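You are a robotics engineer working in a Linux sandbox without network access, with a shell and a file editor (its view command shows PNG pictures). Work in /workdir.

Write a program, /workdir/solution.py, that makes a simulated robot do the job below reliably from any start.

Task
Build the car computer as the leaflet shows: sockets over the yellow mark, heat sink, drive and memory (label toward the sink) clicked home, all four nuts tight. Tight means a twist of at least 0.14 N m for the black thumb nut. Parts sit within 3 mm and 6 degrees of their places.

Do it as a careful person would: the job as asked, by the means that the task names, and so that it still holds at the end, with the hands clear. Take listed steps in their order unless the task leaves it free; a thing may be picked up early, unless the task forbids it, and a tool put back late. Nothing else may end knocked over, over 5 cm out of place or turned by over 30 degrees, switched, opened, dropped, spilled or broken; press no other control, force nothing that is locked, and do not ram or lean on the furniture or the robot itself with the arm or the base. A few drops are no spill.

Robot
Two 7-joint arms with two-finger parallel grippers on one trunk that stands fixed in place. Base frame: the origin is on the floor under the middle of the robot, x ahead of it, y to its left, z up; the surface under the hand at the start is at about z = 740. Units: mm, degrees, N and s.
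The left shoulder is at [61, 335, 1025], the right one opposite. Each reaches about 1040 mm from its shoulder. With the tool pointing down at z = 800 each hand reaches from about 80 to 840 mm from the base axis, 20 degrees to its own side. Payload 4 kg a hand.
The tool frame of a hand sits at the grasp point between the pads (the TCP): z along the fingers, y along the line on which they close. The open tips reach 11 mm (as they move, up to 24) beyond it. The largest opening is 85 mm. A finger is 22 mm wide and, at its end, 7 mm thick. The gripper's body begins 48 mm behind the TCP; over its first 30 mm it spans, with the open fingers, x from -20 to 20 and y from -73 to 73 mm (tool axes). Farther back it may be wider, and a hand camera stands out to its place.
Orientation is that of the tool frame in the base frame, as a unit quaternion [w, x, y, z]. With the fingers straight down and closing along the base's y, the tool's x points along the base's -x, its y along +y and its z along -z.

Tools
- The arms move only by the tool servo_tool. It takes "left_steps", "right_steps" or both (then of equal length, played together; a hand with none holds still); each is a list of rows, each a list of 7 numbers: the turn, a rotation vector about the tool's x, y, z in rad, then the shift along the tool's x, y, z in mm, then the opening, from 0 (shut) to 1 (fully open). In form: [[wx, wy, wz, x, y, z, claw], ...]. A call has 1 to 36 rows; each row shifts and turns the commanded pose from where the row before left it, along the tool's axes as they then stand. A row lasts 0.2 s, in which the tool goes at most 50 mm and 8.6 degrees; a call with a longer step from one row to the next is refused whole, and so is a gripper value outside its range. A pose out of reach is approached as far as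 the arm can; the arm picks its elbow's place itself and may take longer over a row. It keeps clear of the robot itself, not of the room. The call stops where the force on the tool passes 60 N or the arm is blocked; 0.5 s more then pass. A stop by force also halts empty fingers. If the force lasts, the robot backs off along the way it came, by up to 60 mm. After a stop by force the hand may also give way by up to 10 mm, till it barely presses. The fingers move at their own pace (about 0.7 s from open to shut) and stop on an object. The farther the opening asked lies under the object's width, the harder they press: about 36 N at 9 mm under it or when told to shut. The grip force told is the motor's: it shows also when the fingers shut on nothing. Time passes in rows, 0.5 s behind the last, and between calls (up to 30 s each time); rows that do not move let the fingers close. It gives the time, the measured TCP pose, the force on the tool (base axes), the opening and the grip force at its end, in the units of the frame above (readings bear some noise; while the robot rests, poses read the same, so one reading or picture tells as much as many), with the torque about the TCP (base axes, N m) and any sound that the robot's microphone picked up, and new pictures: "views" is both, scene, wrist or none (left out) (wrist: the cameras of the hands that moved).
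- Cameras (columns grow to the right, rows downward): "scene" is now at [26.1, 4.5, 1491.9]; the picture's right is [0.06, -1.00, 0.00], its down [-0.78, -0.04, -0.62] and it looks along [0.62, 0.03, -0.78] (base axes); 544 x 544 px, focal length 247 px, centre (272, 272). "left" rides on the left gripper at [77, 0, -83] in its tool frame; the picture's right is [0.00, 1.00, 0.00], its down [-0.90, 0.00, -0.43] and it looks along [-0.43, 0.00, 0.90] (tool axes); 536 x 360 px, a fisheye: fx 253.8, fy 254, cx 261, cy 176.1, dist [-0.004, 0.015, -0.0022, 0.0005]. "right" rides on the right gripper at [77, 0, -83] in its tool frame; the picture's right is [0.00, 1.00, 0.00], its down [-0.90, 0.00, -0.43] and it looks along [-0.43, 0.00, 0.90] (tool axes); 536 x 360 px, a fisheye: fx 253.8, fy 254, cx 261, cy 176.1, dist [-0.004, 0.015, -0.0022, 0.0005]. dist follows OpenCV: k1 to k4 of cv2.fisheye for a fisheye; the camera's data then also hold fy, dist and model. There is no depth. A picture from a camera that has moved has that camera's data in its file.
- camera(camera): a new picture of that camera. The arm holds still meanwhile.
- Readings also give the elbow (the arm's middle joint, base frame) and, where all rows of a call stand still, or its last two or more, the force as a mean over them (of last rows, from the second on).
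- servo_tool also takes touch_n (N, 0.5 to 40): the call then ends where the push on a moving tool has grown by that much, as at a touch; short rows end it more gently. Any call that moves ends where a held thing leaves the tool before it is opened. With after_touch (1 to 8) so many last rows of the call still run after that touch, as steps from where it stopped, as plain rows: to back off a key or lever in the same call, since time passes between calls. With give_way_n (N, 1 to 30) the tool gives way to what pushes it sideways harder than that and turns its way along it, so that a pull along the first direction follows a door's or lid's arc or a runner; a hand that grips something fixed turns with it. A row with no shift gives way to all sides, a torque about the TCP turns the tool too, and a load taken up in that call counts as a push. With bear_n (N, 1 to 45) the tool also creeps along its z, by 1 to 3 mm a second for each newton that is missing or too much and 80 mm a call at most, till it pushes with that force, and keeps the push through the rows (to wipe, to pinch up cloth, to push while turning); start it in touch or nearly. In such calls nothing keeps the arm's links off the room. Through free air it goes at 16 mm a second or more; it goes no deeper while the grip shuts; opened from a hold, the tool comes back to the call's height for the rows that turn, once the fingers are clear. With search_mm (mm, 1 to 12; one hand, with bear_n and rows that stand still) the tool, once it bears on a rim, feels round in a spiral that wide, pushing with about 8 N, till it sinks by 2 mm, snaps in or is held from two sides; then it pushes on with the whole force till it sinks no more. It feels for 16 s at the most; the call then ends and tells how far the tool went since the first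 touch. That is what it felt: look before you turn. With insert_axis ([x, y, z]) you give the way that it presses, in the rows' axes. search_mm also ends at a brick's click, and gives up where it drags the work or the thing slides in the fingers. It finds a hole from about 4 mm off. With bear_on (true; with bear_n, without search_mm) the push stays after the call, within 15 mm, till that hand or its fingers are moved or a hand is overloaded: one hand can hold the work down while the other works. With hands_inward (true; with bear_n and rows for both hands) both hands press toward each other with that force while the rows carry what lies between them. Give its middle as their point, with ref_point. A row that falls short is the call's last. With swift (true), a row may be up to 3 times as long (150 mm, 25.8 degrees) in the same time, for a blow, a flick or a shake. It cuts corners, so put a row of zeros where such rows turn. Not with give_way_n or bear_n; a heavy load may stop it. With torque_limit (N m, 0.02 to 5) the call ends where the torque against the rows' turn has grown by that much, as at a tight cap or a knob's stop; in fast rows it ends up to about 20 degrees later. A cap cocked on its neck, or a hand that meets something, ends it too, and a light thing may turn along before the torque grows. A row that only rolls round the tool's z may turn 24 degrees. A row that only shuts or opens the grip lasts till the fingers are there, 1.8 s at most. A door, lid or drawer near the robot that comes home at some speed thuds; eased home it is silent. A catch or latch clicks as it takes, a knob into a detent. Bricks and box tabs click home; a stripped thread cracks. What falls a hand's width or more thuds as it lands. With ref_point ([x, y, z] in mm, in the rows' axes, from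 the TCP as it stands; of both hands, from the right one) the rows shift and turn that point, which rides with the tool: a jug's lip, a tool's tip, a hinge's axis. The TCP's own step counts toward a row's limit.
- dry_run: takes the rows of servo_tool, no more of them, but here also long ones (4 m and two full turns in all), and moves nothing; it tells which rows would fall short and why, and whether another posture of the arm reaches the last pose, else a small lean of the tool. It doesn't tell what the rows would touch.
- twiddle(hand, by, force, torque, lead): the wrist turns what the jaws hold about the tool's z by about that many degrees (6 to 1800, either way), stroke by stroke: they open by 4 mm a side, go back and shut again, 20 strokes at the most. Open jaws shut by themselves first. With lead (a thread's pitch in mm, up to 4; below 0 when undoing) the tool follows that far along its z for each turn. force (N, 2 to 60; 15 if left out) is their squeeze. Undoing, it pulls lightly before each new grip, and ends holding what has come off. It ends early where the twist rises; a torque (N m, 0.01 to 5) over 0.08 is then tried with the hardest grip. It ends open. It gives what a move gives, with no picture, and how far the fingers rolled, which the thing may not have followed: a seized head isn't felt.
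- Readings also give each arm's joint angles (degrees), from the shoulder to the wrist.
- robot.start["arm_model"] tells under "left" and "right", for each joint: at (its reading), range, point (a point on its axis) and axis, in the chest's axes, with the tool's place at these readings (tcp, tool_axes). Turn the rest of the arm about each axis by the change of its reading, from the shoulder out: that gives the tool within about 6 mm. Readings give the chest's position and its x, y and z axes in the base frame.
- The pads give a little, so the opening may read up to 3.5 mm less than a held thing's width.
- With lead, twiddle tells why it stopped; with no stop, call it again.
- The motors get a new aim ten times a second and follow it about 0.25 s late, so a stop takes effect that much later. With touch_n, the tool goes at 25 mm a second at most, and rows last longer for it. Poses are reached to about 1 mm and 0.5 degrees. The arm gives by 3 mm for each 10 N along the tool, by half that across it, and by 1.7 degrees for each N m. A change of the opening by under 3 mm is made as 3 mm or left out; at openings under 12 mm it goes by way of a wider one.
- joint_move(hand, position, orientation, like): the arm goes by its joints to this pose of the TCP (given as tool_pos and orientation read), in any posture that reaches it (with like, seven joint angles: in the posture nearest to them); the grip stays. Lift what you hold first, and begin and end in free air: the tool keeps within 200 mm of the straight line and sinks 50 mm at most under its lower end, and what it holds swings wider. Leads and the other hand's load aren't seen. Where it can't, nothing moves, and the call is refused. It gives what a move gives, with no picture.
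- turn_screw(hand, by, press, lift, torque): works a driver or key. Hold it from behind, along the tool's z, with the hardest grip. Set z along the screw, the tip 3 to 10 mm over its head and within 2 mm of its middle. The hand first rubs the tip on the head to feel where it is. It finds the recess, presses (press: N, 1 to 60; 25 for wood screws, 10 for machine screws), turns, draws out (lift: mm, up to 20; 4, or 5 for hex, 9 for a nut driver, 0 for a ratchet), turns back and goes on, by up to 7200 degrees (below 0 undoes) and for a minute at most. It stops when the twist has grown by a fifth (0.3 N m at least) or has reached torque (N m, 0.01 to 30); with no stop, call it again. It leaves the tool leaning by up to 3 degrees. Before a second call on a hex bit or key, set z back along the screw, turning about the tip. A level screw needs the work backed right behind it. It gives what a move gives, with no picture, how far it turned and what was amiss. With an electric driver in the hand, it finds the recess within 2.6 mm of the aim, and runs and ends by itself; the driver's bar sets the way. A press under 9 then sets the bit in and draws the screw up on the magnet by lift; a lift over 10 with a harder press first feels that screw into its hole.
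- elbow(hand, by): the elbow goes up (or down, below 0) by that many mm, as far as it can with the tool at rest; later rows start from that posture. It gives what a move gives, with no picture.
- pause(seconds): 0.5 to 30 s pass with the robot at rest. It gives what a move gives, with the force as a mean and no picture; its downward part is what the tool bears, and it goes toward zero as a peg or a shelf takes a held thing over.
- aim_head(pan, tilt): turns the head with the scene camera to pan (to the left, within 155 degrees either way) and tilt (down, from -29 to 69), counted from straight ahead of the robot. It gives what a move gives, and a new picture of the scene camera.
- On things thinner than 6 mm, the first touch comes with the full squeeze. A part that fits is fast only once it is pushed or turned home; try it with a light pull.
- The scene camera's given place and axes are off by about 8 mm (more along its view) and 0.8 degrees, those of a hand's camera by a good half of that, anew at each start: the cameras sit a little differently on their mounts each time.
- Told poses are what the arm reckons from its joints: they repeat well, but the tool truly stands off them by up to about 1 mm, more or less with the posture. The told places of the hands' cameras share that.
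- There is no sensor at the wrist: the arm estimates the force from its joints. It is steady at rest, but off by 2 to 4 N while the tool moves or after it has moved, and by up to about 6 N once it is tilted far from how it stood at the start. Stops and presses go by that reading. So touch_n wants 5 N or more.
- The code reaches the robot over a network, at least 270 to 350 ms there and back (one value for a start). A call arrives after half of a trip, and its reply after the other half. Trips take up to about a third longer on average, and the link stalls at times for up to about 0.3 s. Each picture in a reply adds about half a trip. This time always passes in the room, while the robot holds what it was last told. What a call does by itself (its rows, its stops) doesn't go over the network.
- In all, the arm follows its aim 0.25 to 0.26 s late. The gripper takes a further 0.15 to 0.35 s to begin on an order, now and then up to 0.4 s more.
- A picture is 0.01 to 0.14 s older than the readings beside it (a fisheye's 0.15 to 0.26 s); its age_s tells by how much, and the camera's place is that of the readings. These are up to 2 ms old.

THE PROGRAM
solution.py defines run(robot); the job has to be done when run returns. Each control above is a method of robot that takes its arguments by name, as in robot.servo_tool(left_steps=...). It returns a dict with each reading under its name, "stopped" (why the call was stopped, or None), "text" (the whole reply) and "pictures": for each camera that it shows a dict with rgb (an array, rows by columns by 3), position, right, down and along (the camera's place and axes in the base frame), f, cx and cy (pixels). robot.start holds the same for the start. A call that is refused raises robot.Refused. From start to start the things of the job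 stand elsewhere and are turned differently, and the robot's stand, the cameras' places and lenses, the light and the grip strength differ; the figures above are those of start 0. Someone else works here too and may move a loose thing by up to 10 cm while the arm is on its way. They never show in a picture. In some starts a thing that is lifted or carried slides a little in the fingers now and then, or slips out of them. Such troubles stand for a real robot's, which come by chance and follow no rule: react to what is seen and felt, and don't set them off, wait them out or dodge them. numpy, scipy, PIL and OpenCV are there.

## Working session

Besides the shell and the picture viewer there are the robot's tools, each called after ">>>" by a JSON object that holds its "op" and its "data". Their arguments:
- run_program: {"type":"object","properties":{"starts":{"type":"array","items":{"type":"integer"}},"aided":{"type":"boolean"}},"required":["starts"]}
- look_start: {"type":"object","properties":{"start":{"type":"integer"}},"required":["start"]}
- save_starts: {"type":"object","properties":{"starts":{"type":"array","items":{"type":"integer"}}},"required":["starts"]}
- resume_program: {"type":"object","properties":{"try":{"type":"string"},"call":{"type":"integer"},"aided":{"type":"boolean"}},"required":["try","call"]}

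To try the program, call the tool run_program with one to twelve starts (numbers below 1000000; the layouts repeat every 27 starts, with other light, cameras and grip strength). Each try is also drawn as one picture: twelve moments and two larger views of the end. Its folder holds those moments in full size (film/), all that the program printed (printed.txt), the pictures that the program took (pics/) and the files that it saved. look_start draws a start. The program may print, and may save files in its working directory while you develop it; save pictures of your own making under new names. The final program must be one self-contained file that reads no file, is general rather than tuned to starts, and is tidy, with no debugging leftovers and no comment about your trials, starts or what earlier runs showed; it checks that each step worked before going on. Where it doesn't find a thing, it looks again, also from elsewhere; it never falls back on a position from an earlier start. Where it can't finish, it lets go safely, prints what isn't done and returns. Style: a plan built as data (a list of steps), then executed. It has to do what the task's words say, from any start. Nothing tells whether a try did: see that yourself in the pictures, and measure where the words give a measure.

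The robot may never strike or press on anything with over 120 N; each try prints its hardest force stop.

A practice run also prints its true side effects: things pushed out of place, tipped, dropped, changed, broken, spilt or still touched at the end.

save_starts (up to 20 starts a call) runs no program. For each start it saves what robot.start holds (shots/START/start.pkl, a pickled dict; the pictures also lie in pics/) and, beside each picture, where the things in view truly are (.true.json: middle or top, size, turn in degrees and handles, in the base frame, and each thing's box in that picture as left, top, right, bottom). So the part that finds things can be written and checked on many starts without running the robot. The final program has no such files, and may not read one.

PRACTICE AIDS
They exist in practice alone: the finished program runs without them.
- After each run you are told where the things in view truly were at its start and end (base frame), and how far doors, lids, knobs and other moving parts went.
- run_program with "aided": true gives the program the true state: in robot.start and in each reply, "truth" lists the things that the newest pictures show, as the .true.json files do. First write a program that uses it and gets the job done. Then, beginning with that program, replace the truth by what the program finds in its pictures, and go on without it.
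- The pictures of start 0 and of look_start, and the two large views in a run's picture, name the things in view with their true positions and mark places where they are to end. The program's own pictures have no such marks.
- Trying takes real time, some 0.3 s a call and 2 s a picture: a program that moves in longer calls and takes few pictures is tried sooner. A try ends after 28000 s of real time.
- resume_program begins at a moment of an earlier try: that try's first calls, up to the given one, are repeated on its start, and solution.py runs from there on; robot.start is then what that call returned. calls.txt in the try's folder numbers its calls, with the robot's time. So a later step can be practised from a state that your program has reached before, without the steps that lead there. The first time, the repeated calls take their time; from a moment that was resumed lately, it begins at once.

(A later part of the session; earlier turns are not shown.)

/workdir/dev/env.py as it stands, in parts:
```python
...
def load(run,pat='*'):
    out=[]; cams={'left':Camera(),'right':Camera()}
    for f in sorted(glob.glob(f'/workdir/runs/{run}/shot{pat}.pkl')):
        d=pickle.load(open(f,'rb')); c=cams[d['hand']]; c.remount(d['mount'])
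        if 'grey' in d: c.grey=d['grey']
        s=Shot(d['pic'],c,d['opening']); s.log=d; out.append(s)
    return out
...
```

```bash
cd /workdir; cat src/06* src/07* src/08*
```

```text
# ---------------------------------------------------------------- arms

class Trouble(Exception):
    """Something did not go as it should."""


def tool_pose(at, yaw, lean=(0, 0, 0)):
    """Fingers down, turned by yaw (0: camera toward the robot), then leant by a rotation vector."""
    return frame(at, rotation(lean) @ spin(UP, yaw) @ FINGERS_DOWN)


def backed(tool, distance):
    return shifted(tool, -distance * tool[:3, 2])


def view_pose(target, distance, yaw, pitch, roll):
    """A tool pose from which the camera sees the target just above the fingers."""
    tool = tool_pose((0, 0, 0), yaw) @ frame(turn=spin((1, 0, 0), roll) @ spin((0, 1, 0), pitch))
    return shifted(tool, target - apply(tool @ CAMERA_IN_TOOL, distance * unit((0, -0.14, 1))))


class Arm:
    def __init__(self, robot, name, readings):
        self.robot, self.name, self.readings = robot, name, readings
        model = robot.start["arm_model"][name]
        joints = np.array(model["point"])
        self.shoulder = joints[1] + robot.start["chest position"]
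        self.upper, self.fore = (np.linalg.norm(joints[i + 2] - joints[i]) for i in (1, 3))
        self.hand = np.linalg.norm(model["tcp"] - joints[5])
        self.side = 1 if name == "left" else -1
        self.camera, self.bias = Camera(), np.zeros(3)
        self.claw, self.clicked = 85.0, False
        self.load, self.held = None, np.eye(4)

    def read(self, key):
        return np.array(self.readings[f"{self.name}_{key}"], float)

    @property
    def opening(self):
        return float(self.read("grip_width"))

    @property
    def pose(self):
        w, x, y, z = self.read("orientation")
        return frame(self.read("tool_pos") + self.bias, Rotation.from_quat([x, y, z, w]).as_matrix())

    def call(self, control, **arguments):
        try:
            reply = getattr(self.robot, control)(**arguments)
        except self.robot.Refused as refusal:
            raise Trouble(f"the robot refused a move: {refusal}") from None
        self.readings.update(reply)
        self.clicked |= any(line.startswith("heard") and ("snap" in line or "click" in line)
                            for line in reply["text"].splitlines())
        if self.load:
            self.load.pose = self.pose @ self.held
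        return reply

    def wrist(self, tools):
        """Where the wrist is, seen from the shoulder, for one tool pose or an array of them."""
        return tools[..., :3, 3] - self.hand * tools[..., :3, 2] - self.shoulder

    def spare(self, tools):
        return self.upper + self.fore - np.linalg.norm(self.wrist(tools), axis=-1)

    def bearing(self, tools):
        wrist = self.wrist(tools)
        return np.degrees(np.arctan2(wrist[..., 1], wrist[..., 0]))

    def roll(self, tools):
        """The tool's yaw, counted from the middle of the wrist's range."""
        yaw = np.arctan2(-tools[..., 1, 0] - tools[..., 0, 1], tools[..., 1, 1] - tools[..., 0, 0])
        return wrap(np.degrees(yaw) - self.bearing(tools) - 180)

    def strain(self, tools):
        """How awkward each tool pose is with the elbow up; infinite where it is out of reach."""
        wrist, spare = self.wrist(tools), np.minimum(self.spare(tools), self.spare(tools + frame(40 * UP) - np.eye(4)))
        span, bearing = np.linalg.norm(wrist, axis=-1), np.radians(self.bearing(tools))
        dip = np.arccos(wrist[..., 2] / span) + np.arccos(
            np.clip((span ** 2 + self.fore ** 2 - self.upper ** 2) / (2 * span * self.fore), -1, 1))
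        forearm = np.stack([np.sin(dip) * np.cos(bearing), np.sin(dip) * np.sin(bearing), np.cos(dip)], -1)
        bend = np.degrees(np.arccos(np.clip((forearm * tools[..., :3, 2]).sum(-1), -1, 1)))
        lean = np.degrees(np.arccos(np.clip(-tools[..., 2, 2], -1, 1)))
        roll = np.abs(self.roll(tools))
        cost = 0.03 * roll + 0.3 * lean + 0.4 * sum(np.maximum(0, excess) for excess in (
            45 - spare, roll - 110, bend - 95, 20 - bend, 380 - span))
        on_side = self.side * (self.shoulder + wrist)[..., 1] > -170
        return np.where((spare > 6) & (span > 300) & (roll < 155) & (bend < 110) & (lean < 66) & on_side, cost, np.inf)

    def within_reach(self, tool):
        """The pose, drawn toward the shoulder as far as it has to be."""
        while self.spare(tool) < 5:
            tool = shifted(tool, -2 * unit(self.wrist(tool) * (1, 1, 0)))
        return tool

    def lowest(self, tool):
        """The height of the lowest point of the hand and its load."""
        points = hand_body(round(self.claw)).points
        if self.load:
            points = np.r_[points, apply(self.held, self.load.kind.points)]
        return apply(tool, points)[:, 2].min()

    def rows(self, goals, speed, turn):
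        """Straight runs through the goals that turn the way round which keeps off the wrist's stop."""
        rows, last = [], self.pose
        for goal in goals:
            yaw0, yaw1 = (self.bearing(pose) + 180 + self.roll(pose) for pose in (last, goal))
            lean0, lean1 = (rotation_vector(swing(-UP, pose[:3, 2])) for pose in (last, goal))
            if gap(last, goal)[1] < 10:
                yaw1 = yaw0 + wrap(yaw1 - yaw0)
            start, way = last[:3, 3], goal[:3, 3] - last[:3, 3]
            angle = abs(yaw1 - yaw0) + np.linalg.norm(lean1 - lean0)
            count = max(1, math.ceil(max(np.linalg.norm(way) / speed, angle / turn)))
            for share in np.arange(1, count + 1) / count:
                pose = tool_pose(start + share * way, yaw0 + share * (yaw1 - yaw0), lean0 + share * (lean1 - lean0))
                step = inverse(last) @ pose
                rows.append([*np.radians(rotation_vector(step[:3, :3])).tolist(), *step[:3, 3].tolist(),
                             self.claw / 85])
                last = pose
            if np.linalg.norm(way) > 20:
                rows += self.still()
        return rows

    def still(self, count=1):
        return [[0.0] * 6 + [self.claw / 85]] * count

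    def play(self, rows, **options):
        """Plays the rows and tells why they were stopped, if they were."""
        for first in range(0, len(rows), 36):
            steps = {f"{self.name}_steps": rows[first:first + 36]}
            stopped = self.call("servo_tool", **steps, views="none", **options)["stopped"]
            if stopped:
                break
        if self.load and self.opening < self.load.kind.least_width:
            raise Trouble(f"the {self.load.kind.name} slipped out of the fingers")
        return stopped

    def move(self, *goals, speed=40.0, turn=8.0):
        stopped = self.play(self.rows(goals, speed, turn))
        if stopped:
            raise Trouble(f"the {self.name} arm was {stopped}")

    def settle(self, goal):
        """Moves to a nearby pose and trims away what is left of the error."""
        aim = goal
        for _ in range(4):
            self.move(aim, speed=15)
            error = goal[:3, 3] - self.pose[:3, 3]
            if np.hypot(*error[:2]) < 0.35 and abs(error[2]) < 1:
                return
            aim = shifted(goal, -0.25 * error)
        if np.linalg.norm(error) > 3:
            raise Trouble(f"the {self.name} arm fell short")

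    def feel(self, goal, speed, force=9):
        """Goes toward the goal till it is there or something holds it up; tells how far it is left short."""
        way = unit(goal[:3, 3] - self.pose[:3, 3])
        left = np.inf
        for _ in range(6):
            stopped = self.play(self.rows([goal], speed, 3), touch_n=force)
            left, before = (goal[:3, 3] - self.pose[:3, 3]) @ way, left
            if not stopped or before - left < 1 or left < 1:
                break
        return left

    def press(self, force, rows=5, **options):
        """Bears straight down with this force."""
        self.play(self.still(rows), bear_n=force, insert_axis=(-self.pose[2, :3]).tolist(), **options)

    def grip(self, opening):
        self.claw = float(min(opening, 85))
        self.play(self.still())
        return self.opening

    def look(self):
        shot = Shot(self.call("camera", camera=self.name)["pictures"][self.name], self.camera, self.opening)
        self.bias = shot.tool[:3, 3] - self.read("tool_pos")
        if self.load:
            self.load.pose = shot.tool @ self.held
        return shot


# ---------------------------------------------------------------- the bench

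KINDS = (WORK, BASE, BOARD, SINK, PLATE, DRIVE, CARD, SPACER, NUT)
SURVEY_AREA = ((230, -560), (900, 500))


class Bench:
    """What is known to be on the table."""

    def __init__(self):
        self.things, self.cloth = [], np.zeros((0, 3))

    def loose(self, kind):
        return [thing for thing in self.things if thing.kind is kind and not thing.fitted]

    def the(self, kind):
        for thing in self.things:
            if thing.kind is kind:
                return thing
        raise Trouble(f"the {kind.name} is not to be seen")

    def others(self, *things):
        return [thing for thing in self.things if thing not in things]

    def update(self, thing, pose):
        """Notes a new pose; a fitted thing takes the whole assembly along."""
        change = pose @ inverse(thing.pose)
        for other in self.things:
            if other is thing or (thing.fitted and other.fitted):
                other.pose = change @ other.pose

    def within_field(self, places):
        """Which places lie on the table, short of the leaflet behind the work board."""
        if not self.loose(WORK):
            return np.ones(len(places), bool)
        x = apply(inverse(self.the(WORK).pose), np.c_[places, np.zeros(len(places))])[:, 0]
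        return (x > -400) & (x < 160)

    def find(self, kind, votes, others, least):
        """The things of one kind that the votes and pictures show, besides the others."""
        wanted = kind.count - sum(thing.fitted or kind.count == 1 for thing in others if thing.kind is kind)
        places = itertools.islice(votes.search(kind, 0.3, self.within_field), wanted + 2 * (kind.size < 45))
        found = [recognise(kind, guesses, votes, others) for guesses in places] if wanted else []
        found = sorted((thing for thing in found if thing and thing.match > least), key=lambda thing: -thing.match)
        if kind is not WORK:
            for thing in found[:wanted]:
                votes.explain(thing)
        return found[:wanted]

    def take_stock(self, shots, kinds=KINDS, known=()):
        """Forgets the loose things, but for the known ones, and finds them afresh in pictures of the whole table."""
        votes = Votes(shots, *SURVEY_AREA)
        self.things = [thing for thing in self.things if thing.fitted or thing in known]
        for thing in self.things:
            votes.explain(thing)
        for kind in kinds:
            self.things += self.find(kind, votes, self.things, 0.55)
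        places = votes.place(np.argwhere(votes.colours["green"][::2, ::2, ::2] > 0.6) * 2)
        self.cloth = places[np.abs(places[:, 1] - self.the(WORK).pose[1, 3]) > 320]

    def refresh(self, shots, centre, radius, sought):
        """Looks over close pictures for the sought kind and the small parts; gives the sought things it saw."""
        votes, seen = Votes(shots, centre[:2] - radius - sought.size, centre[:2] + radius + sought.size), []
        kinds = [kind for kind in KINDS if kind is sought or kind in (SINK, SPACER, NUT)]
        doubted = [thing for kind in kinds for thing in self.loose(kind)
                   if np.abs(thing.middle - centre)[:2].max() < radius + sought.size]
        for thing in self.others(*doubted, self.the(WORK)):
            votes.explain(thing)
        for kind in kinds:
            old = [thing for thing in self.loose(kind) if thing in doubted or kind.count == 1]
            found = self.find(kind, votes, self.others(*old, *doubted), 0.8)
            for thing in old:
                replaced = any(kind.count == 1 or math.dist(thing.middle, new.middle) < 12 for new in found)
                if replaced or (kind is sought and math.dist(thing.middle, centre) < 12):
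                    self.things.remove(thing)
            self.things += found
            seen += found if kind is sought else []
        return seen

    def find_again(self, shots):
        """Finds the assembly by its topmost plate after it has been shifted; tells whether it did."""
        top = max((thing for thing in self.things if thing.fitted and thing.kind in (BASE, BOARD, PLATE)),
                  key=lambda thing: thing.pose[2, 3])
        votes = Votes(shots, top.middle[:2] - 220, top.middle[:2] + 220, top.pose[2, 3] - TABLE - 22)
        covers = [thing for thing in self.things if thing.fitted and thing is not top]
        for guess in next(votes.search(top.kind, 0.1), [])[:12]:
            guess = shifted(guess, (top.pose[2, 3] - guess[2, 3]) * UP)
            guess = min(guess @ top.kind.twins, key=lambda pose: gap(pose, top.pose)[1])
            moved = [(thing.kind.solids, guess @ inverse(top.pose) @ thing.pose) for thing in covers]
            pose, share = fit(top.kind.solids, guess, shots, (4, 4, 1, 0.3, 0.3, 8), (12, 8, 5, 3, 2, 1.5), moved)
            if share > 0.5:
                self.update(top, pose)
                return True
        return False

    def room(self, body, pose, things, most):
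        """How far a body at this pose keeps off the table, the cloth and the things, up to `most`."""
        points, back = apply(pose, body.points), inverse(pose)
        reach = Box(points.min(0), points.max(0))
        room = body.nearest(apply(back, self.cloth), min(most, reach.low[2] - TABLE))
        for thing in things:
            if room > 0 and reach.distance(thing.middle[None])[0] < thing.kind.size + 90:
                room = body.apart(thing.kind, back @ thing.pose, room)
        return room

    def level_spots(self, margin):
        """A grid of points that have level ground for this far (along x and y) round them."""
        work = self.the(WORK)
        grid = np.mgrid[-340:100:10, -300:301:10].reshape(2, -1).T
        beyond = (np.abs(grid) - (140, 300)) / margin
        on_board, on_table = (beyond < -0.75).all(1), beyond[:, 0] > 1.1
        spots = apply(work.pose, np.c_[grid, np.zeros(len(grid))])
        spots[:, 2] = np.where(on_board, TABLE + 12, TABLE)
        return spots[on_board | on_table]

    def free_spots(self, thing, count):
        """Places with much room round them where a thing may be set down."""
        spots = self.level_spots(thing.kind.size + 15)
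        work = self.the(WORK)
        probes = apply(inverse(work.pose), spots + 5 * UP)
        room = np.min([other.distance(spots + 5 * UP) for other in self.others(thing, work)]
                      + [solid.distance(probes) for solid in work.kind.solids[2:]], axis=0) - thing.kind.size
        merit = np.minimum(room, 50) - 0.04 * np.linalg.norm(spots - thing.middle, axis=1)
        merit = np.where(room > 15, merit - 0.06 * np.abs(spots[:, :2] - (480, 0)).sum(1), -np.inf)
        chosen = []
        while len(chosen) < count and merit.max() > -np.inf:
            chosen.append(spots[merit.argmax()])
            merit[np.linalg.norm(spots - chosen[-1], axis=1) < 70] = -np.inf
        return chosen


# ---------------------------------------------------------------- planning grasps

# Taking `thing`, whose pose or one of its twins is `start`, with a grasp and setting it down at `goal`.
Way = namedtuple("Way", "cost arm thing grasp start goal")
SLACK_OPEN, SLACK_RELEASE = 12, 9


class Planner:
    def __init__(self, bench, arms):
        self.bench, self.arms = bench, arms

    def strains(self, arm, kind, grasps, poses):
        """For each grasp and pose of a part: the tool's pose and its strain, infinite where it meets the ground."""
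        tools = poses[None] @ np.array([grasp.pose for grasp in grasps])[:, None]
        strain = arm.strain(tools)
        corners = corners_of(hand_body(grasps[0].width).solids)
        ground = np.minimum((poses[:, 2, :3] @ kind.points.T).min(1) + poses[:, 2, 3], TABLE + 12)
        g, p = np.nonzero(np.isfinite(strain))
        low = (tools[g, p, 2, :3] @ corners.T).min(1) + tools[g, p, 2, 3] < ground[p] + 0.3
        strain[g[low], p[low]] = np.inf
        return tools, strain

    def crowding(self, tool, opening, thing):
        room = self.bench.room(hand_body(opening), tool, self.bench.others(thing), 6)
        return 4 * (6 - room) if room > 0.2 else np.inf

    def best_way(self, thing, grasps, goals, onward=lambda goal: 0.0, source=None):
        """The cheapest way to take the thing (lying at source, if given) to one of the goals; or None."""
        starts, goals = (thing.pose if source is None else source) @ thing.kind.twins, np.array(goals)
        later = functools.lru_cache(maxsize=None)(lambda k: onward(goals[k]))

        def cheapest(tools, strains, opening, extra, limit):
            best = limit, None
            for k in np.argsort(strains):
                if strains[k] >= best[0]:
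                    break
                cost = strains[k] + self.crowding(tools[k], opening, thing)
                if cost < best[0] and cost + extra(k) < best[0]:
                    best = cost + extra(k), k
            return best

        options, best = [], Way(np.inf, *[None] * 5)
        for arm in self.arms:
            ends = [self.strains(arm, thing.kind, grasps, poses) for poses in (starts, goals)]
            options += [(grasp.cost + ends[0][1][g].min() + ends[1][1][g].min(), arm, grasp,
                         *[(tools[g], strain[g]) for tools, strain in ends]) for g, grasp in enumerate(grasps)]
        for least, arm, grasp, pick, place in sorted(options, key=lambda option: option[0]):
            if least >= best.cost:
                break
            limit = best.cost - grasp.cost
            taking, s = cheapest(*pick, grasp.width + SLACK_OPEN, lambda k: 0, limit - place[1].min())
            if s is not None:
                setting, g = cheapest(*place, grasp.width + SLACK_RELEASE, later, limit - taking)
                if g is not None:
                    best = Way(grasp.cost + taking + setting, arm, thing, grasp, starts[s], goals[g])
        return best if best.arm else None

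    def direct(self, thing, seat, source=None):
        return self.best_way(thing, thing.kind.grasps, seat @ thing.kind.twins, source=source)

    def set_upright(self, thing, seat, spots, source=None):
        """A way to set the thing down upright where it can be taken to its seat."""
        def onward(goal):
            way = self.direct(thing, seat, goal)
            return way.cost / 2 if way else np.inf

        goals = [thing.kind.resting(spin(UP, yaw), spot) for spot in spots for yaw in range(0, 360, 30)]
        return self.best_way(thing, [*thing.kind.grasps, *thing.kind.tipping], goals, onward, source)

    def set_on_side(self, thing, seat, spots):
        """A way to lay the thing on its side where it can then be set upright."""
        def onward(goal):
            middle = apply(goal, thing.kind.middle)
            way = self.set_upright(thing, seat, [min(spots, key=lambda spot: math.dist(spot, middle))], goal)
            return way.cost if way else np.inf

        goals = [thing.kind.resting(spin(UP, yaw) @ spin((1, 0, 0), 90) @ spin(UP, half), spot)
                 for spot in spots for yaw in range(0, 360, 30) for half in (0, 180)]
        return self.best_way(thing, thing.kind.tipping, goals, onward)

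    def route(self, thing, seat):
        """The next move of the thing toward the seat, and whether it ends there."""
        way = self.direct(thing, seat)
        if way:
            return way, True
        spots = self.bench.free_spots(thing, 5)
        if spots and thing.kind not in (CARD, DRIVE):
            way = self.set_upright(thing, seat, spots)
        if spots and thing.kind in (SPACER, NUT):
            way = way or self.set_on_side(thing, seat, spots)
        if way:
            return way, False
        raise Trouble(f"no grasp leads from the {thing.kind.name} to its place")

    def shortfall(self, bases):
        """For each pose of the base plate, how much reach is lacking for the work on it."""
        lack = np.zeros(len(bases))
        for step in PLAN:
            if step.kind in (DRIVE, CARD, SPACER):
                above = bases[:, :3, :] @ (*step.seat[:2, 3], step.entry + 70, 1)
                tools = np.array([tool_pose(at, 0) for at in above])
                arms = [arm for arm in self.arms if step.kind is SPACER
                        or any(arm.spare(tool_pose(part.middle, 0)) > 0 for part in self.bench.loose(step.kind))]
                lack = np.maximum(lack, np.min([25 - arm.spare(tools) for arm in arms or self.arms], axis=0))
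        return lack

    def sites(self):
        """The poses that suit the base plate better than its own, best first."""
        base, work = self.bench.the(BASE), self.bench.the(WORK)
        poses = np.array([base.pose, *(BASE.resting(work.pose[:3, :3], spot)
                                       for spot in self.bench.level_spots(np.array([68, 80])))])
        costs = self.shortfall(poses) ** 2 / 4 + 0.25 * np.linalg.norm(poses[:, :3, 3] - base.pose[:3, 3], axis=1)
        costs[1:] += 25 + 20 * (poses[1:, 2, 3] < TABLE + 12)
        for thing in self.bench.others(base):
            points = thing.points[::2] if thing is not work else thing.points[work.kind.points[:, 2] > 1][::3]
            local = (points[:, :2] - poses[:, None, :2, 3]) @ poses[:, :2, :2]
            room = np.linalg.norm(np.maximum(np.abs(local) - (68, 80), 0), axis=2).min(1)
            costs[1:] += np.where(room[1:] > 6, np.maximum(20 - room[1:], 0), np.inf)
        if tilt_of(base.pose) > 1.5 or abs(heading(base.pose[:3, 0])) > 45:
            costs[0] = np.inf
        return [poses[k] for k in np.argsort(costs) if costs[k] < costs[0]]

    def low_path(self, way):
        """Tool poses that carry the base plate, level and just above all in its way, to over its goal."""
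        arm, start = way.arm, way.thing.pose
        yaws = [arm.bearing(tool) + arm.roll(tool) for tool in (start @ way.grasp.pose, way.goal @ way.grasp.pose)]
        turn = yaws[1] - yaws[0] + wrap(heading(way.goal[:3, 0]) - heading(start[:3, 0]) - yaws[1] + yaws[0])
        shares = np.linspace(0, 1, 3 + int(abs(turn) / 8 + gap(start, way.goal)[0] / 15))
        for height in range(20, 110, 10):
            poses = [flat(*(start + share * (way.goal - start))[:2, 3], way.goal[2, 3] + height,
                          heading(start[:3, 0]) + share * turn) for share in shares]
            if all(self.bench.room(BASE, raised(pose, -12), self.bench.others(way.thing), 6) > 5 for pose in poses):
                break
        return [arm.within_reach(pose @ inverse(arm.held))
                for pose in (raised(start, poses[0][2, 3] - start[2, 3]), *poses)]
```

```bash
cd /workdir; cat src/09*; cat dev/plan_off.py dev/mk.sh dev/pr.sh dev/env.py
```

```text
# ---------------------------------------------------------------- doing the work

ROOF = TABLE + 108  # a hand or load above this height clears all that is on the bench
NUT_TORQUE, THREAD_PITCH = 0.25, 0.7

# Views as (yaw from the wrist's middle, pitch, roll).
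CLOSE_VIEWS = ((-40, -4, 0), (40, -4, 0))
FURTHER_VIEWS = ((-105, -15, 0), (0, 12, 0), (105, -15, 0))
CALIBRATION_VIEWS = ((130, -15, 0), (70, -10, 0), (30, 0, 20), (0, 0, 0), (-30, 0, -20), (-70, -10, 0), (-130, -15, 0))


class Job:
    def __init__(self, robot):
        readings = dict(robot.start)
        self.arms = [Arm(robot, name, readings) for name in ("left", "right")]
        self.bench = Bench()
        self.planner = Planner(self.bench, self.arms)
        self.origin = None

    # ---- getting about and looking

    def travel(self, arm, goal):
        """Goes up, over and down to the goal, with the other arm out of the way."""
        for other in self.arms:
            if other is not arm:
                self.park(other)
        self.hop(arm, goal)

    def hop(self, arm, goal):
        ends = (arm.pose, goal)
        height = max(pose[2, 3] + ROOF - arm.lowest(pose) for pose in ends)
        vias = [arm.within_reach(raised(pose, height - pose[2, 3])) for pose in ends if pose[2, 3] < height - 4]
        arm.move(*vias, goal, speed=30 if arm.load else 45)

    def park(self, arm):
        place = (430, 380 * arm.side, 1000)
        if math.dist(arm.pose[:3, 3], place) > 20:
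            self.hop(arm, tool_pose(place, 180))

    def nearest_arm(self, point):
        return min(self.arms, key=lambda arm: math.dist(arm.shoulder, point))

    def view(self, arm, target, angles, distance=185):
        """A picture of the target from as near as is safe, leaning out where the reach asks for it."""
        bearing = heading(target - arm.shoulder)
        if not arm.load:
            arm.claw = 85.0
        for lean, far in itertools.product(range(0, 41, 8), range(distance, 400, 5)):
            tool = view_pose(target, far, bearing + 180 + angles[0], *angles[1:])
            tool = frame(target, spin(spin(UP, bearing)[:, 1], -lean)) @ frame(-target) @ tool
            if arm.lowest(tool) > ROOF and arm.spare(tool) > 20:
                break
        self.travel(arm, arm.within_reach(tool))
        arm.play(arm.still())
        return arm.look()

    def survey(self):
        shots = []
        for arm in self.arms:
            places = ((420, 300), (570, 300), (720, 300), (720, 80), (570, 80), (420, 80))
            shots += [self.view(arm, np.array([x, arm.side * y, TABLE]), (0, 8, 0), 280) for x, y in places]
            arm.camera.balance(shots[-len(places):])
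        return shots

    def locate(self, arm, thing):
        """Looks closely where a loose thing was; gives it as it lies now, or None."""
        centre, shots = thing.middle, []
        for views, radius in ((CLOSE_VIEWS, 60), (FURTHER_VIEWS, 130)):
            shots += [self.view(arm, centre, angles) for angles in views]
            seen = self.bench.refresh(shots, centre, radius, thing.kind)
            near = min(seen, key=lambda new: math.dist(new.middle, centre), default=None)
            if near and math.dist(near.middle, centre) < 40 and (lies_flat(near.pose) or views is FURTHER_VIEWS):
                return near
        return None

    def measure(self, thing, shots, slack, reaches=(6, 4, 2.5, 1.5, 1.5), least=0.4):
        """Fits a known thing anew to the pictures; tells whether it matched."""
        covers = covers_of(other for other in self.bench.others(thing) if other.kind is not WORK
                           and math.dist(other.middle, thing.middle) < 130)
        pose, share = fit(thing.kind.solids, thing.pose, shots, slack, reaches, covers)
        if share > least:
            self.bench.update(thing, pose)
        return share > least

    # ---- taking and letting go

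    def pick(self, way):
        arm, thing, grasp = way.arm, way.thing, way.grasp
        thing.pose, held = way.start, inverse(grasp.pose)
        depth = tip_reach(grasp.width) - apply(held, thing.kind.points)[:, 2].min()
        arm.claw = float(grasp.width + SLACK_OPEN)
        self.travel(arm, arm.within_reach(backed(thing.pose @ grasp.pose, depth + 12)))
        slack = (0.3, 0.1, 0.1, 0.1, 0.1, 0.3) if thing.kind is CARD else (2, 2, 0.3, 0.3, 0.3, 2)
        if not self.measure(thing, [arm.look()], slack, (6, 4, 2.5, 1.5), 0.3):
            raise Trouble(f"the {thing.kind.name} is no longer where it was seen")
        goal = thing.pose @ grasp.pose
        arm.settle(backed(goal, depth + 3))
        if arm.feel(goal, 4, 11) > 2.5:
            raise Trouble(f"the fingers were held up on the way down to the {thing.kind.name}")
        aside = (inverse(goal) @ arm.pose)[:3, 3] * (1, 0, 1)
        if not -4 < arm.grip(0) - grasp.width < 3:
            raise Trouble(f"the fingers did not close on the {thing.kind.name} as they should")
        arm.load, arm.held, self.origin = thing, frame(-aside) @ held, thing.pose
        arm.move(raised(arm.pose, 14), speed=4)

    def check_hold(self, way, shot):
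        """Measures how the part sits in the fingers."""
        arm, kind = way.arm, way.thing.kind
        if kind is CARD:
            return
        pivot = shot.tool @ inverse(way.grasp.pose) @ way.grasp.pinch
        guess = shot.tool @ arm.held
        pose, share = fit(kind.solids, guess, [shot], (1.5, 0.2, 1, 0.4, 1, 0.6), (4, 2.5, 1.5, 1.5), pivot=pivot)
        if share < 0.6:
            other = fit_widely(kind.solids, guess, [shot], (4, 0.3, 4, 0.7, 8, 1), pivot=pivot, good=0.75)
            pose, share = other if other[1] > share + 0.15 else (pose, share)
        if share > 0.35:
            arm.held, arm.load.pose = inverse(shot.tool) @ pose, pose

    def release(self, arm):
        """Opens the fingers a little and draws them clear."""
        thing, arm.load = arm.load, None
        depth = tip_reach(arm.opening) - apply(arm.held, thing.kind.points)[:, 2].min()
        arm.grip(arm.opening + SLACK_RELEASE)
        arm.move(arm.within_reach(backed(arm.pose, depth + 8)), speed=10)

    def set_down(self, arm, pose):
        """Lowers the load from just above this pose till it stands, and lets go."""
        goal = pose @ inverse(arm.held)
        arm.settle(raised(goal, 9))
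        arm.feel(raised(goal, -1), 2)
        self.release(arm)

    def put_down(self, way):
        arm = way.arm
        self.travel(arm, raised(way.goal @ inverse(arm.held), 20))
        self.check_hold(way, arm.look())
        self.set_down(arm, way.goal)

    def recover(self):
        """Leaves both hands empty and clear of the work: what is held goes back where it was taken."""
        for arm in self.arms:
            thing = arm.load
            if thing and arm.opening < thing.kind.least_width:
                arm.load = None
                thing.pose = thing.kind.resting(np.eye(3), (*thing.middle[:2], TABLE))
            elif thing:
                try:
                    self.hop(arm, raised(self.origin @ inverse(arm.held), 20))
                    self.set_down(arm, self.origin)
                except Trouble:
                    arm.load = None
            if arm.lowest(arm.pose) < ROOF - 5:
                arm.grip(max(arm.claw, arm.opening + SLACK_RELEASE * (arm.claw < 1)))
                arm.play(arm.rows([arm.within_reach(backed(arm.pose, 40))], 10, 8))

    def seat(self, step):
        return self.bench.the(step.on).pose @ step.seat

    def choose(self, step):
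        """The loose part that is easiest to bring to the seat, and the arm for it."""
        if not self.bench.loose(step.kind):
            self.bench.take_stock(self.survey())
        things = self.bench.loose(step.kind)
        if not things:
            raise Trouble(f"no loose {step.kind.name} is to be seen")
        ways = [way for thing in things for way in [self.planner.direct(thing, self.seat(step))] if way]
        if ways:
            way = min(ways, key=lambda way: way.cost - 20 * way.thing.match)
            return way.arm, way.thing
        thing = max(things, key=lambda thing: thing.pose[2, 2] + thing.match)
        return self.nearest_arm(thing.middle), thing

    def fetch(self, step):
        """Takes a part in the grasp that its seat needs, after setting it upright or nearer if need be."""
        for _ in range(8):
            thing = self.locate(*self.choose(step))
            if thing:
                way, final = self.planner.route(thing, self.seat(step))
                self.pick(way)
                if final:
                    return way
                self.put_down(way)
        raise Trouble(f"the {step.kind.name} could not be taken")

    # ---- fitting

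    def find_assembly(self, arm, step):
        """Measures the thing that the step's part goes on; looks round for it if it has gone."""
        thing, shots = self.bench.the(step.on), []
        for views in (CLOSE_VIEWS, FURTHER_VIEWS):
            shots += [self.view(arm, thing.middle, angles, 200) for angles in views]
            if self.measure(thing, shots, (4, 4, 0.5, 0.3, 0.3, 4), (9, 6, 4, 2.5, 1.5, 1.5)):
                return shots
        if not self.bench.find_again(shots):
            raise Trouble("the assembly is not to be seen")
        return shots

    def bring(self, way, step):
        """Carries the part to just above its entry; gives the tool's pose for when it is home."""
        arm, twin = way.arm, inverse(self.seat(step)) @ way.goal

        def home():
            return self.seat(step) @ twin @ inverse(arm.held)

        for _ in range(3):
            self.travel(arm, arm.within_reach(raised(home(), max(ROOF - arm.lowest(home()), step.entry + 6))))
            shot = arm.look()
            self.check_hold(way, shot)
            if self.measure(self.bench.the(step.on), [shot], (2, 2, 0.3, 0.15, 0.15, 1.5), least=0.3):
                break
            self.find_assembly(arm, step)
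        arm.move(raised(home(), step.entry + 6), speed=12)
        shot = arm.look()
        self.check_hold(way, shot)
        self.measure(self.bench.the(step.on), [shot], (0.7, 0.7, 0.2, 0.1, 0.1, 0.5), (3, 2, 1.5), 0.3)
        arm.settle(raised(home(), step.entry + 3))
        return home()

    def enter(self, way, step, depth):
        """Brings the part and lowers it this far into its entry, feeling round for it if need be."""
        arm = way.arm
        for _ in range(2):
            home = self.bring(way, step)
            arm.clicked = False
            arm.feel(raised(home, max(step.entry - 7, -2)), 1.5)
            for search in ({}, {"search_mm": 3}):
                if arm.pose[2, 3] - home[2, 3] > step.entry - depth and not arm.clicked:
                    arm.press(10, **search)
            if arm.pose[2, 3] - home[2, 3] < step.entry - depth or arm.clicked:
                return home
            way = way._replace(goal=home @ arm.held)
        raise Trouble(f"the {step.kind.name} would not go in")

    def inspect(self, way, step):
        """Checks in new pictures that the part sits where it belongs, and counts it to the assembly."""
        thing = way.thing
        shots = self.find_assembly(way.arm, step)
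        for views in ((), FURTHER_VIEWS):
            shots += [self.view(way.arm, thing.middle, angles) for angles in views]
            seat = min(self.seat(step) @ thing.kind.twins, key=lambda pose: gap(pose, way.goal)[1])
            thing.pose = seat
            seen = self.measure(thing, shots, (0.7, 0.7, 1, 1, 1, 1), (4, 2.5, 1.5, 1.5), 0.35)
            distance, angle = math.dist(thing.middle, apply(seat, thing.kind.middle)), gap(thing.pose, seat)[1]
            if seen and distance < 2.8 and angle < 5.5:
                thing.pose = thing.pose @ inverse(seat) @ self.seat(step)
                thing.fitted = True
                return
        raise Trouble(f"the {thing.kind.name} does not sit in its place")

    def slide_on(self, step):
        """Lowers a part over the studs."""
        way = self.fetch(step)
        arm, home = way.arm, self.enter(way, step, 3.5)
        if arm.feel(shifted(arm.pose, (home[2, 3] - 1 - arm.pose[2, 3]) * UP), 4) > 2.5:
            arm.press(8, search_mm=2)
        if arm.pose[2, 3] - home[2, 3] > 4 and step.kind is not SPACER:
            raise Trouble(f"the {step.kind.name} sticks on the studs")
        self.release(arm)
        self.inspect(way, step)

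    def click_in(self, step):
        """Pushes a part home till it clicks."""
        way = self.fetch(step)
        arm = way.arm
        self.enter(way, step, 1.2 if step.entry > 4 else -1.5)
        for force in (20, 28, 36, 45):
            if not arm.clicked:
                arm.press(force)
        self.release(arm)
        if not arm.clicked:
            self.push_home(arm, way.thing)
        self.inspect(way, step)

    def push_home(self, arm, thing):
        """Presses on top of a part with shut fingers till it clicks."""
        arm.grip(0)
        top = np.r_[thing.middle[:2], thing.points[:, 2].max() + tip_reach(0)]
        tool = frame(top, swing(arm.pose[:3, 2], -UP) @ arm.pose[:3, :3])
        arm.settle(raised(tool, 8))
        arm.feel(raised(tool, -8), 2)
        for force in (30, 38, 45, 45):
            if not arm.clicked:
                arm.press(force)
        arm.move(raised(tool, 15), speed=5)
        if not arm.clicked:
            raise Trouble(f"the {thing.kind.name} did not click")

    def screw_on(self, step):
        """Sets a nut on its stud and turns it down till it is tight."""
        way = self.fetch(step)
        arm = way.arm
        home = self.enter(way, step, 2)
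        arm.press(5)
        arm.load, rolled, stud = None, 0.0, self.seat(step)[:3, 3]
        arm.grip(arm.opening + SLACK_RELEASE)
        start = arm.pose[2, 3]
        for _ in range(8):
            height = max(start - THREAD_PITCH * rolled / 360, home[2, 3])
            arm.settle(frame((*stud[:2], height), swing(arm.pose[:3, 2], -UP) @ arm.pose[:3, :3]))
            reply = arm.call("twiddle", hand=arm.name, by=900, lead=THREAD_PITCH, torque=NUT_TORQUE)
            arm.claw = arm.opening
            turned = float(re.search(r"fingers rolled: (-?[\d.]+)", reply["text"]).group(1))
            rolled += turned
            if "torque" in (reply["stopped"] or "") and turned < 45:
                break
        else:
            raise Trouble("the nut does not get tight")
        arm.move(raised(arm.pose, 25), speed=10)
        self.inspect(way, step)

    # ---- getting ready

    def look_round(self, step):
        """Finds the base plate, learns from it how the cameras sit, then finds all the rest."""
        shots = self.survey()
        self.bench.take_stock(shots, (WORK, BASE))
        base = self.bench.the(BASE)
        for arm in reversed(self.arms):
            views = [self.view(arm, base.middle, angles, 210) for angles in CALIBRATION_VIEWS]
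            (base.pose,), share = calibrate([(BASE.solids, base.pose)], views)
            if share < 0.55:
                arm.camera.remount(np.zeros(6))
                raise Trouble(f"the {arm.name} camera's pictures of the base plate do not agree")
        self.bench.take_stock(shots, known=[base])

    def lay_base(self, step):
        """Moves the base plate, if need be, to where it lies flat, faces the robot and is within reach."""
        for _ in range(4):
            base = self.bench.the(BASE)
            ways = (self.planner.best_way(base, BASE.grasps, [site]) for site in self.planner.sites())
            way = next(filter(None, itertools.islice(ways, 25)), None)
            if way is None:
                break
            try:
                self.pick(way)
                way.arm.move(*self.planner.low_path(way), speed=10, turn=4)
                self.set_down(way.arm, way.goal)
            finally:
                self.recover()
                self.locate(way.arm, base) or self.bench.take_stock(self.survey())
        if tilt_of(self.bench.the(BASE).pose) > 2:
            raise Trouble("the base plate does not lie flat")
        self.bench.the(BASE).fitted = True


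# `on`: what the part goes on; `seat`: its pose there; `entry`: how far above that it starts to go in.
Step = namedtuple("Step", "name action kind on seat entry", defaults=(None,) * 4)
PLAN = [
    Step("finding the parts", Job.look_round),
    Step("base plate", Job.lay_base),
    Step("main board", Job.slide_on, BOARD, BASE, frame((0, 0, 11.6)), 58),
    Step("heat sink", Job.click_in, SINK, BOARD, frame((0, 16, 3)), 3),
    Step("drive", Job.click_in, DRIVE, BOARD, frame((0, -33, 2)), 7),
    Step("memory", Job.click_in, CARD, BOARD, frame((40, 0, 1)), 6.5),
    *[Step(f"spacer {k}", Job.slide_on, SPACER, BASE, frame((x, y, 11.6)), 56.4) for k, (x, y) in enumerate(STUDS, 1)],
    Step("top plate", Job.slide_on, PLATE, BASE, frame((0, 0, 59.6)), 11.4),
    *[Step(f"nut {k}", Job.screw_on, NUT, PLATE, frame((x, y, 0)), 8.4) for k, (x, y) in enumerate(STUDS, 1)],
]
ATTEMPTS = 5


def carry_out(job, step):
    """Does one step, trying again after trouble; tells whether it got done."""
    for _ in range(ATTEMPTS):
        try:
            step.action(job, step)
            return True
        except Trouble as trouble:
            print(f"{step.name}: {trouble}")
            with contextlib.suppress(Trouble):
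                job.recover()
    return False


def run(robot):
    job = Job(robot)
    undone = list(itertools.dropwhile(lambda step: carry_out(job, step), PLAN))
    for arm in job.arms:
        with contextlib.suppress(Trouble):
            job.park(arm)
    print("Not done: " + ", ".join(step.name for step in undone) if undone else "The computer is built.")
exec(open('/workdir/dev/env.py').read())
import json
class Fake:
    class Refused(Exception): pass
def scene(n):
    r=Fake(); r.start=pickle.load(open(f'/workdir/shots/{n}/start.pkl','rb')); job=Job(r); B=job.bench
    T={}
    for f in glob.glob(f'/workdir/shots/{n}/pics/*.true.json'):
        for t in json.load(open(f))['things']: T[(t['name'],tuple(t.get('centre',())))]=t
    for t in T.values():
        K=[k for k in KINDS if NAMES[k.name]==t['name']]
        if not K: continue
        K=K[0]; z=t['foot_top_z'][0]; c=t['centre']; tl=t['tilt']; R=spin(UP,t['yaw']+90)
        if tl in(90,180): R=R@spin((0,1,0),tl); z=740 if z<746 else 752
        elif tl:
            w=[u for u in T.values() if u['name']=='main board'][0]['centre']; wx,wy=w[0]-64,w[1]-200
            out=(-1,0,0) if abs(c[0]-(wx-140))<abs(abs(c[1]-wy)-300) else (0,np.sign(c[1]-wy),0)
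            R=spin(np.cross(UP,out),tl)@R; z=740
        if K is WORK: continue
        th=Thing(K,K.resting(R,np.array([c[0],c[1],z])),1.2); B.things.append(th)
    b=B.the(BOARD).pose; B.things.append(Thing(WORK,b@frame((-64,-200,752-b[2,3]))))
    return job
if __name__=='__main__':
  for n in map(int,sys.argv[1:]) if sys.argv[1:] else range(27):
    job=scene(n); B=job.bench; P=job.planner; t0=time.time(); base=B.the(BASE); o=[f"{n}: base {base.middle[:2].round()} y{heading(base.pose[:3,0]):.0f} lack {P.shortfall(base.pose[None])[0]:.0f}"]
    way=next(filter(None,(P.best_way(base,BASE.grasps,[s]) for s in itertools.islice(P.sites(),25))),None)
    if way:
        way.arm.held=inverse(way.grasp.pose); path=P.low_path(way); o.append(f"-> {way.goal[:3,3].round()} {way.arm.name[0]}{way.cost:.0f} h{(path[1]@way.arm.held)[2,3]-way.goal[2,3]:.0f} lack {P.shortfall(way.goal[None])[0]:.0f}"); base.pose=way.goal
    base.fitted=True
    for st in PLAN[2:]:
        seat=job.seat(st); s=st.name[:2]+':'
        try:
          for i in range(5):
            arm,th=job.choose(st); way,fin=P.route(th,seat); th.pose=way.goal
            ln=[angle_between(-UP,(p@way.grasp.pose)[:3,2]) for p in (way.start,way.goal)]
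            s+=f"{way.arm.name[0].upper()}{way.cost:.0f}"+(f"({ln[0]:.0f},{ln[1]:.0f})" if max(ln)>3 else '')
            if fin: th.pose=seat; th.fitted=True; break
            s+='>'
        except Trouble as e: s+='FAIL'; th.pose=seat; th.fitted=True
        o.append(s)
    print(*o,f'{time.time()-t0:.0f}s',flush=True)
#!/bin/bash
# usage: mk.sh experiment.py
cat /workdir/src/*.py $1 > /workdir/solution.py; python3 -m py_compile /workdir/solution.py; date
#!/bin/bash
cat /workdir/runs/$1*/printed.txt | sed 's/the commanded pose now lies on the row.s line, as far along as the tool got//; s/the force on the tool changed by as much as was asked/TOUCH/' | cut -c1-${2:-400}
import glob,pickle,sys,os
_ns=globals()
for _f in sorted(glob.glob('/workdir/src/*.py')):
    exec(compile(open(_f).read(),_f,'exec'),_ns)
def draw(shot,items,scale=3,crop=None,reach=1.5,flip=False):
    im=cv2.resize(np.clip(shot.image,0,255).astype(np.uint8)[:,:,::-1],None,fx=scale,fy=scale,interpolation=cv2.INTER_CUBIC)
    allp=[]
    for solids,pose in items:
        eye=shot.pose[:3,3]
        pts=np.concatenate([p[0] for s in solids if s.tint for p in s.outline(apply(inverse(pose),eye))])
        w=apply(pose,pts); k=~hidden(solids,pose,eye,w,-.15); w=w[k]; vis=shot.sees(w)
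        for p,v in zip(shot.project(w),vis):
            q=(p+.5)*scale-.5; allp.append(q)
            if abs(q).max()<1e4: cv2.circle(im,(int(round(q[0]*16)),int(round(q[1]*16))),14,(0,255,255) if v else (255,0,255),-1,cv2.LINE_AA,4)
    if crop:
        allp=np.array(allp); c=(allp.min(0)+allp.max(0))/2
        im=cv2.getRectSubPix(im,(crop[0],crop[1]),(float(c[0]),float(c[1])))
    return im
def grid(ims,n):
    ims=list(ims)
    while len(ims)%n: ims.append(np.zeros_like(ims[0]))
    return np.vstack([np.hstack(ims[i:i+n]) for i in range(0,len(ims),n)])
def load(run,pat='*'):
    out=[]; cams={'left':Camera(),'right':Camera()}
    for f in sorted(glob.glob(f'/workdir/runs/{run}/shot{pat}.pkl')):
        d=pickle.load(open(f,'rb')); c=cams[d['hand']]; c.remount(d['mount'])
        if 'grey' in d: c.grey=d['grey']
        s=Shot(d['pic'],c,d['opening']); s.log=d; out.append(s)
    return out
def show(s,scale=3,crop=(400,400),raw=False):
    items=[(globals()[n],p) for n,p in s.log['items']]
    if not items: return cv2.resize(np.clip(s.image,0,255).astype(np.uint8)[:,88:448,::-1],crop,interpolation=cv2.INTER_CUBIC)
    return draw(s,items,scale,crop)
def loadcal(r):
    M=pickle.load(open('/workdir/dev/mounts.pkl','rb'))[r]; S=load(r)
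    for h in ('left','right'):
        C=[s for s in S if s.log['hand']==h and s.log['tag']=='survey']; C[0].camera.remount(M[h]); C[0].camera.balance(C)
    return S,pickle.load(open(f'/workdir/runs/{r}/truth.pkl','rb')),M
RUNS=[os.path.basename(d) for d in sorted(glob.glob('/workdir/runs/01[12]_start*'))]
def crop(s,p,sc=3,sz=(300,300)):
    q=s.project(np.array([p],float))[0]
    im=cv2.resize(np.clip(s.image,0,255).astype(np.uint8)[:,:,::-1],None,fx=sc,fy=sc,interpolation=cv2.INTER_CUBIC)
    return cv2.getRectSubPix(im,sz,(float(q[0]*sc),float(q[1]*sc)))
np.set_printoptions(suppress=True,linewidth=200)
import time
NAMES={'work board':'grey work board','base plate':'computer base plate','main board':'main board','top plate':'top plate with fan','heat sink':'blue heat sink','memory card':'blue memory card','flash drive':'red flash drive','spacer':'brass spacer','thumb nut':'black thumb nut'}
def versus(th,T):
    c=apply(th.pose,(corners_of(th.kind.solids).min(0)+corners_of(th.kind.solids).max(0))/2); tt=[t for t in T if t['name']==NAMES[th.kind.name]]
    t=min(tt,key=lambda t:np.linalg.norm(t['centre'][:2]-c[:2])) if tt else None
    if t is None or np.linalg.norm(t['centre'][:2]-c[:2])>15: return f"{th.match:.2f}({c[0]:.0f},{c[1]:.0f})"
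    d=c-t['centre']; o=f"{th.match:.2f}[{d[0]:.0f},{d[1]:.0f},{d[2]:.0f}"
    if t['tilt'] or tilt_of(th.pose)>2: o+=f" T{tilt_of(th.pose):.0f}/{t['tilt']}"
    per={'heat sink':90,'top plate':180,'flash drive':180}.get(th.kind.name,360)
    if th.kind.name not in('spacer','thumb nut'):
        e=(heading(th.pose[:3,0])-t['yaw']-90+per/2)%per-per/2
        if abs(e)>1.5: o+=f" y{e:.0f}"
    return o+']'
```

```bash
cd /workdir; ls runs/011_start2 runs/011_start2/pics | head -30; head -12 runs/011_start2/calls.txt | cut -c1-200; cat runs/011_start2/pics/$(ls runs/011_start2/pics | grep json | sed -n 5p); df -h /workdir | tail -1; du -sh runs; cat dev/e6.py | head -40
```

```text
runs/011_start2:
calls.txt
film
film.png
pics
printed.txt
shot000.pkl
shot001.pkl
shot002.pkl
shot003.pkl
shot004.pkl
shot005.pkl
shot006.pkl
shot007.pkl
shot008.pkl
shot009.pkl
shot010.pkl
shot011.pkl
shot012.pkl
shot013.pkl
shot014.pkl
shot015.pkl
shot016.pkl
shot017.pkl
shot018.pkl
shot019.pkl
shot020.pkl
shot021.pkl
shot022.pkl
shot023.pkl
1 4.9 s servo_tool
2 10.1 s servo_tool
3 10.5 s camera
4 12.3 s servo_tool
5 12.6 s camera
6 14.6 s servo_tool
7 14.9 s camera
8 16.9 s servo_tool
9 17.2 s camera
10 19.2 s servo_tool
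11 19.6 s camera
12 21.5 s servo_tool
{"position": [616.2, 296.0, 1021.2], "right": [-0.072, -0.9974, -0.0057], "down": [-0.9516, 0.0669, 0.3], "along": [-0.2988, 0.027, -0.9539], "f": 253.8, "cx": 261.0, "cy": 176.1, "fy": 254.0, "dist": [-0.004, 0.015, -0.0022, 0.0005], "model": "fisheye", "age_s": 0.198}/dev/vda        252G  1.9G   80G   3% /
443M	runs
def vp(target,dist,yaw,pitch=0,roll=0):
    p=tool_pose((0,0,0),yaw)@frame(turn=spin((1,0,0),roll)@spin((0,1,0),pitch)); c=p@CAMERA_IN_TOOL
    d=c[:3,:3]@np.array([0,math.sin(math.radians(-8)),math.cos(math.radians(-8))])
    return shifted(p,np.array(target)-dist*d-c[:3,3])
def reachable(A,target,dist,dy,pitch,roll=0):
    b=A.bearing(target); across=spin(UP,b)[:,1]
    for lean in (0,8,16,24,32):
        p=vp(target,dist,b+180+dy,pitch,roll)
        p=frame(target,spin(across,-lean))@frame(-np.array(target))@p
        if A.posture(p)[1]>30: return p
def go(A,v,safe=900):
    if np.linalg.norm(v[:2,3]-A.pose[:2,3])>100 and min(v[2,3],A.pose[2,3])<safe: r=A.move(shifted(A.pose,max(0,safe-A.pose[2,3])*UP),shifted(v,max(0,safe-v[2,3])*UP),v,speed=48,turn=8.4)
    else: r=A.move(v,speed=48,turn=8.4)
    if r['stopped'] or gap(A.pose,v)[0]>3: print('OFF',gap(A.pose,v),short(r,A.name),A.read('joint angles'),A.posture(v))
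def run(robot):
    rd=dict(robot.start); L=Arm(robot,'left',rd); R=Arm(robot,'right',rd); T=dict(rd)
    pickle.dump(T['truth'],open('truth.pkl','wb'))
    base=np.array(truths(T,'computer base plate')[0]['centre'],float)-[0,0,15]
    R.move(tool_pose((430,-380,1000),200))
    for A in (L,R):
        for x,y in ((420,300),(570,300),(720,300),(720,80),(570,80),(420,80)):
            t=np.array([x,A.side*y,745.]); go(A,reachable(A,t,280,0,8)); A.look('survey')
        for dy,pitch,roll in ((0,0,0),(70,-10,0),(130,-15,0),(30,0,20),(-30,0,-20),(-70,-10,0),(-130,-15,0)):
            v=reachable(A,base,210,dy,pitch,roll)
            if v is None: print('no view',dy); continue
            go(A,v); A.look('cal')
        names=['main board','blue memory card','red flash drive','blue heat sink'] if A is L else ['top plate with fan','brass spacer','black thumb nut']
        for n in names:
            for t in sorted(truths(T,n),key=lambda t:t['centre'][1]):
                for dy,pitch in ((-40,-8),(40,-8)):
                    v=reachable(A,np.array(t['centre'],float),185,dy,pitch)
                    if v is None: print('no view',n); continue
                    go(A,v,880); A.look(n)
        go(A,tool_pose((430,A.side*380,1000),180))
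    print('done',rd['t'])
```

```bash
cd /workdir; python3 -c "
import json
t=json.load(open('shots/7/pics/'+[f for f in __import__('os').listdir('shots/7/pics') if 'scene.true' in f][0]))
for x in t['things']: print(x)
" | cut -c1-330
```

```text
{'name': 'computer base plate', 'centre': [588.0, 22.0, 789.0], 'size': [160.0, 136.0, 74.0], 'yaw': -90.0, 'tilt': 0, 'foot_top_z': [752.0, 826.0], 'box': [268, 251, 312, 289]}
{'name': 'main board', 'centre': [672.0, 222.0, 771.0], 'size': [128.0, 109.0, 18.0], 'yaw': -90.0, 'tilt': 0, 'foot_top_z': [762.0, 780.0], 'box': [228, 240, 263, 262]}
{'name': 'top plate with fan', 'centre': [673.0, -178.0, 771.0], 'size': [140.0, 116.0, 18.0], 'yaw': -90.0, 'tilt': 0, 'foot_top_z': [762.0, 780.0], 'handles': [[673.0, -178.0, 773.0]], 'box': [324, 248, 361, 274]}
{'name': 'brass spacer', 'centre': [424.0, -41.0, 762.0], 'size': [12.0, 12.0, 45.0], 'yaw': 156.0, 'tilt': 0, 'foot_top_z': [740.0, 785.0], 'box': [302, 306, 307, 315]}
{'name': 'brass spacer', 'centre': [565.0, -294.0, 762.0], 'size': [12.0, 12.0, 45.0], 'yaw': -180.0, 'tilt': 0, 'foot_top_z': [740.0, 785.0], 'box': [371, 281, 378, 290]}
{'name': 'brass spacer', 'centre': [442.0, -159.0, 762.0], 'size': [12.0, 12.0, 45.0], 'yaw': -49.0, 'tilt': 0, 'foot_top_z': [740.0, 785.0], 'box': [336, 305, 342, 315]}
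{'name': 'brass spacer', 'centre': [414.0, -69.0, 762.0], 'size': [12.0, 12.0, 45.0], 'yaw': -66.0, 'tilt': 0, 'foot_top_z': [740.0, 785.0], 'box': [310, 309, 315, 319]}
{'name': 'blue heat sink', 'centre': [426.0, 186.0, 753.0], 'size': [40.0, 40.0, 26.0], 'yaw': 130.0, 'tilt': 0, 'foot_top_z': [740.0, 766.0], 'box': [234, 295, 249, 312]}
{'name': 'blue memory card', 'centre': [568.0, 267.0, 768.0], 'size': [68.0, 3.0, 30.0], 'yaw': -90.0, 'tilt': 0, 'foot_top_z': [753.0, 783.0], 'box': [220, 264, 237, 270]}
{'name': 'red flash drive', 'centre': [508.0, 267.0, 771.0], 'size': [25.0, 8.0, 36.0], 'yaw': -90.0, 'tilt': 0, 'foot_top_z': [753.0, 788.0], 'box': [221, 276, 228, 282]}
{'name': 'black thumb nut', 'centre': [451.0, -108.0, 747.0], 'size': [22.0, 22.0, 15.0], 'yaw': -170.0, 'tilt': 0, 'foot_top_z': [740.0, 755.0], 'box': [320, 305, 327, 311]}
{'name': 'black thumb nut', 'centre': [440.0, -6.0, 747.0], 'size': [22.0, 22.0, 15.0], 'yaw': -93.0, 'tilt': 0, 'foot_top_z': [740.0, 755.0], 'box': [292, 304, 298, 310]}
{'name': 'black thumb nut', 'centre': [454.0, -240.0, 747.0], 'size': [22.0, 22.0, 15.0], 'yaw': 107.0, 'tilt': 0, 'foot_top_z': [740.0, 755.0], 'box': [358, 308, 365, 315]}
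{'name': 'black thumb nut', 'centre': [543.0, -246.0, 759.0], 'size': [22.0, 22.0, 15.0], 'yaw': -113.0, 'tilt': 0, 'foot_top_z': [752.0, 767.0], 'box': [358, 286, 365, 292]}
{'name': 'grey work board', 'centre': [608.0, 22.0, 753.0], 'size': [600.0, 280.0, 26.0], 'yaw': -90.0, 'tilt': 0, 'foot_top_z': [740.0, 766.0], 'box': [209, 238, 372, 311]}
{'name': 'green work shorts', 'centre': [582.0, 481.0, 773.0], 'corners': [[477.0, 536.0, 741.0], [508.0, 388.0, 774.0], [731.0, 443.0, 742.0], [706.0, 562.0, 743.0]], 'top_z': 855.0, 'own_corners': [[572.0, 435.0, 741.0], [701.0, 444.0, 741.0], [700.0, 548.0, 745.0], [552.0, 574.0, 742.0]], 'lies_open': 0.18, 'neck': [658.0, 50
```

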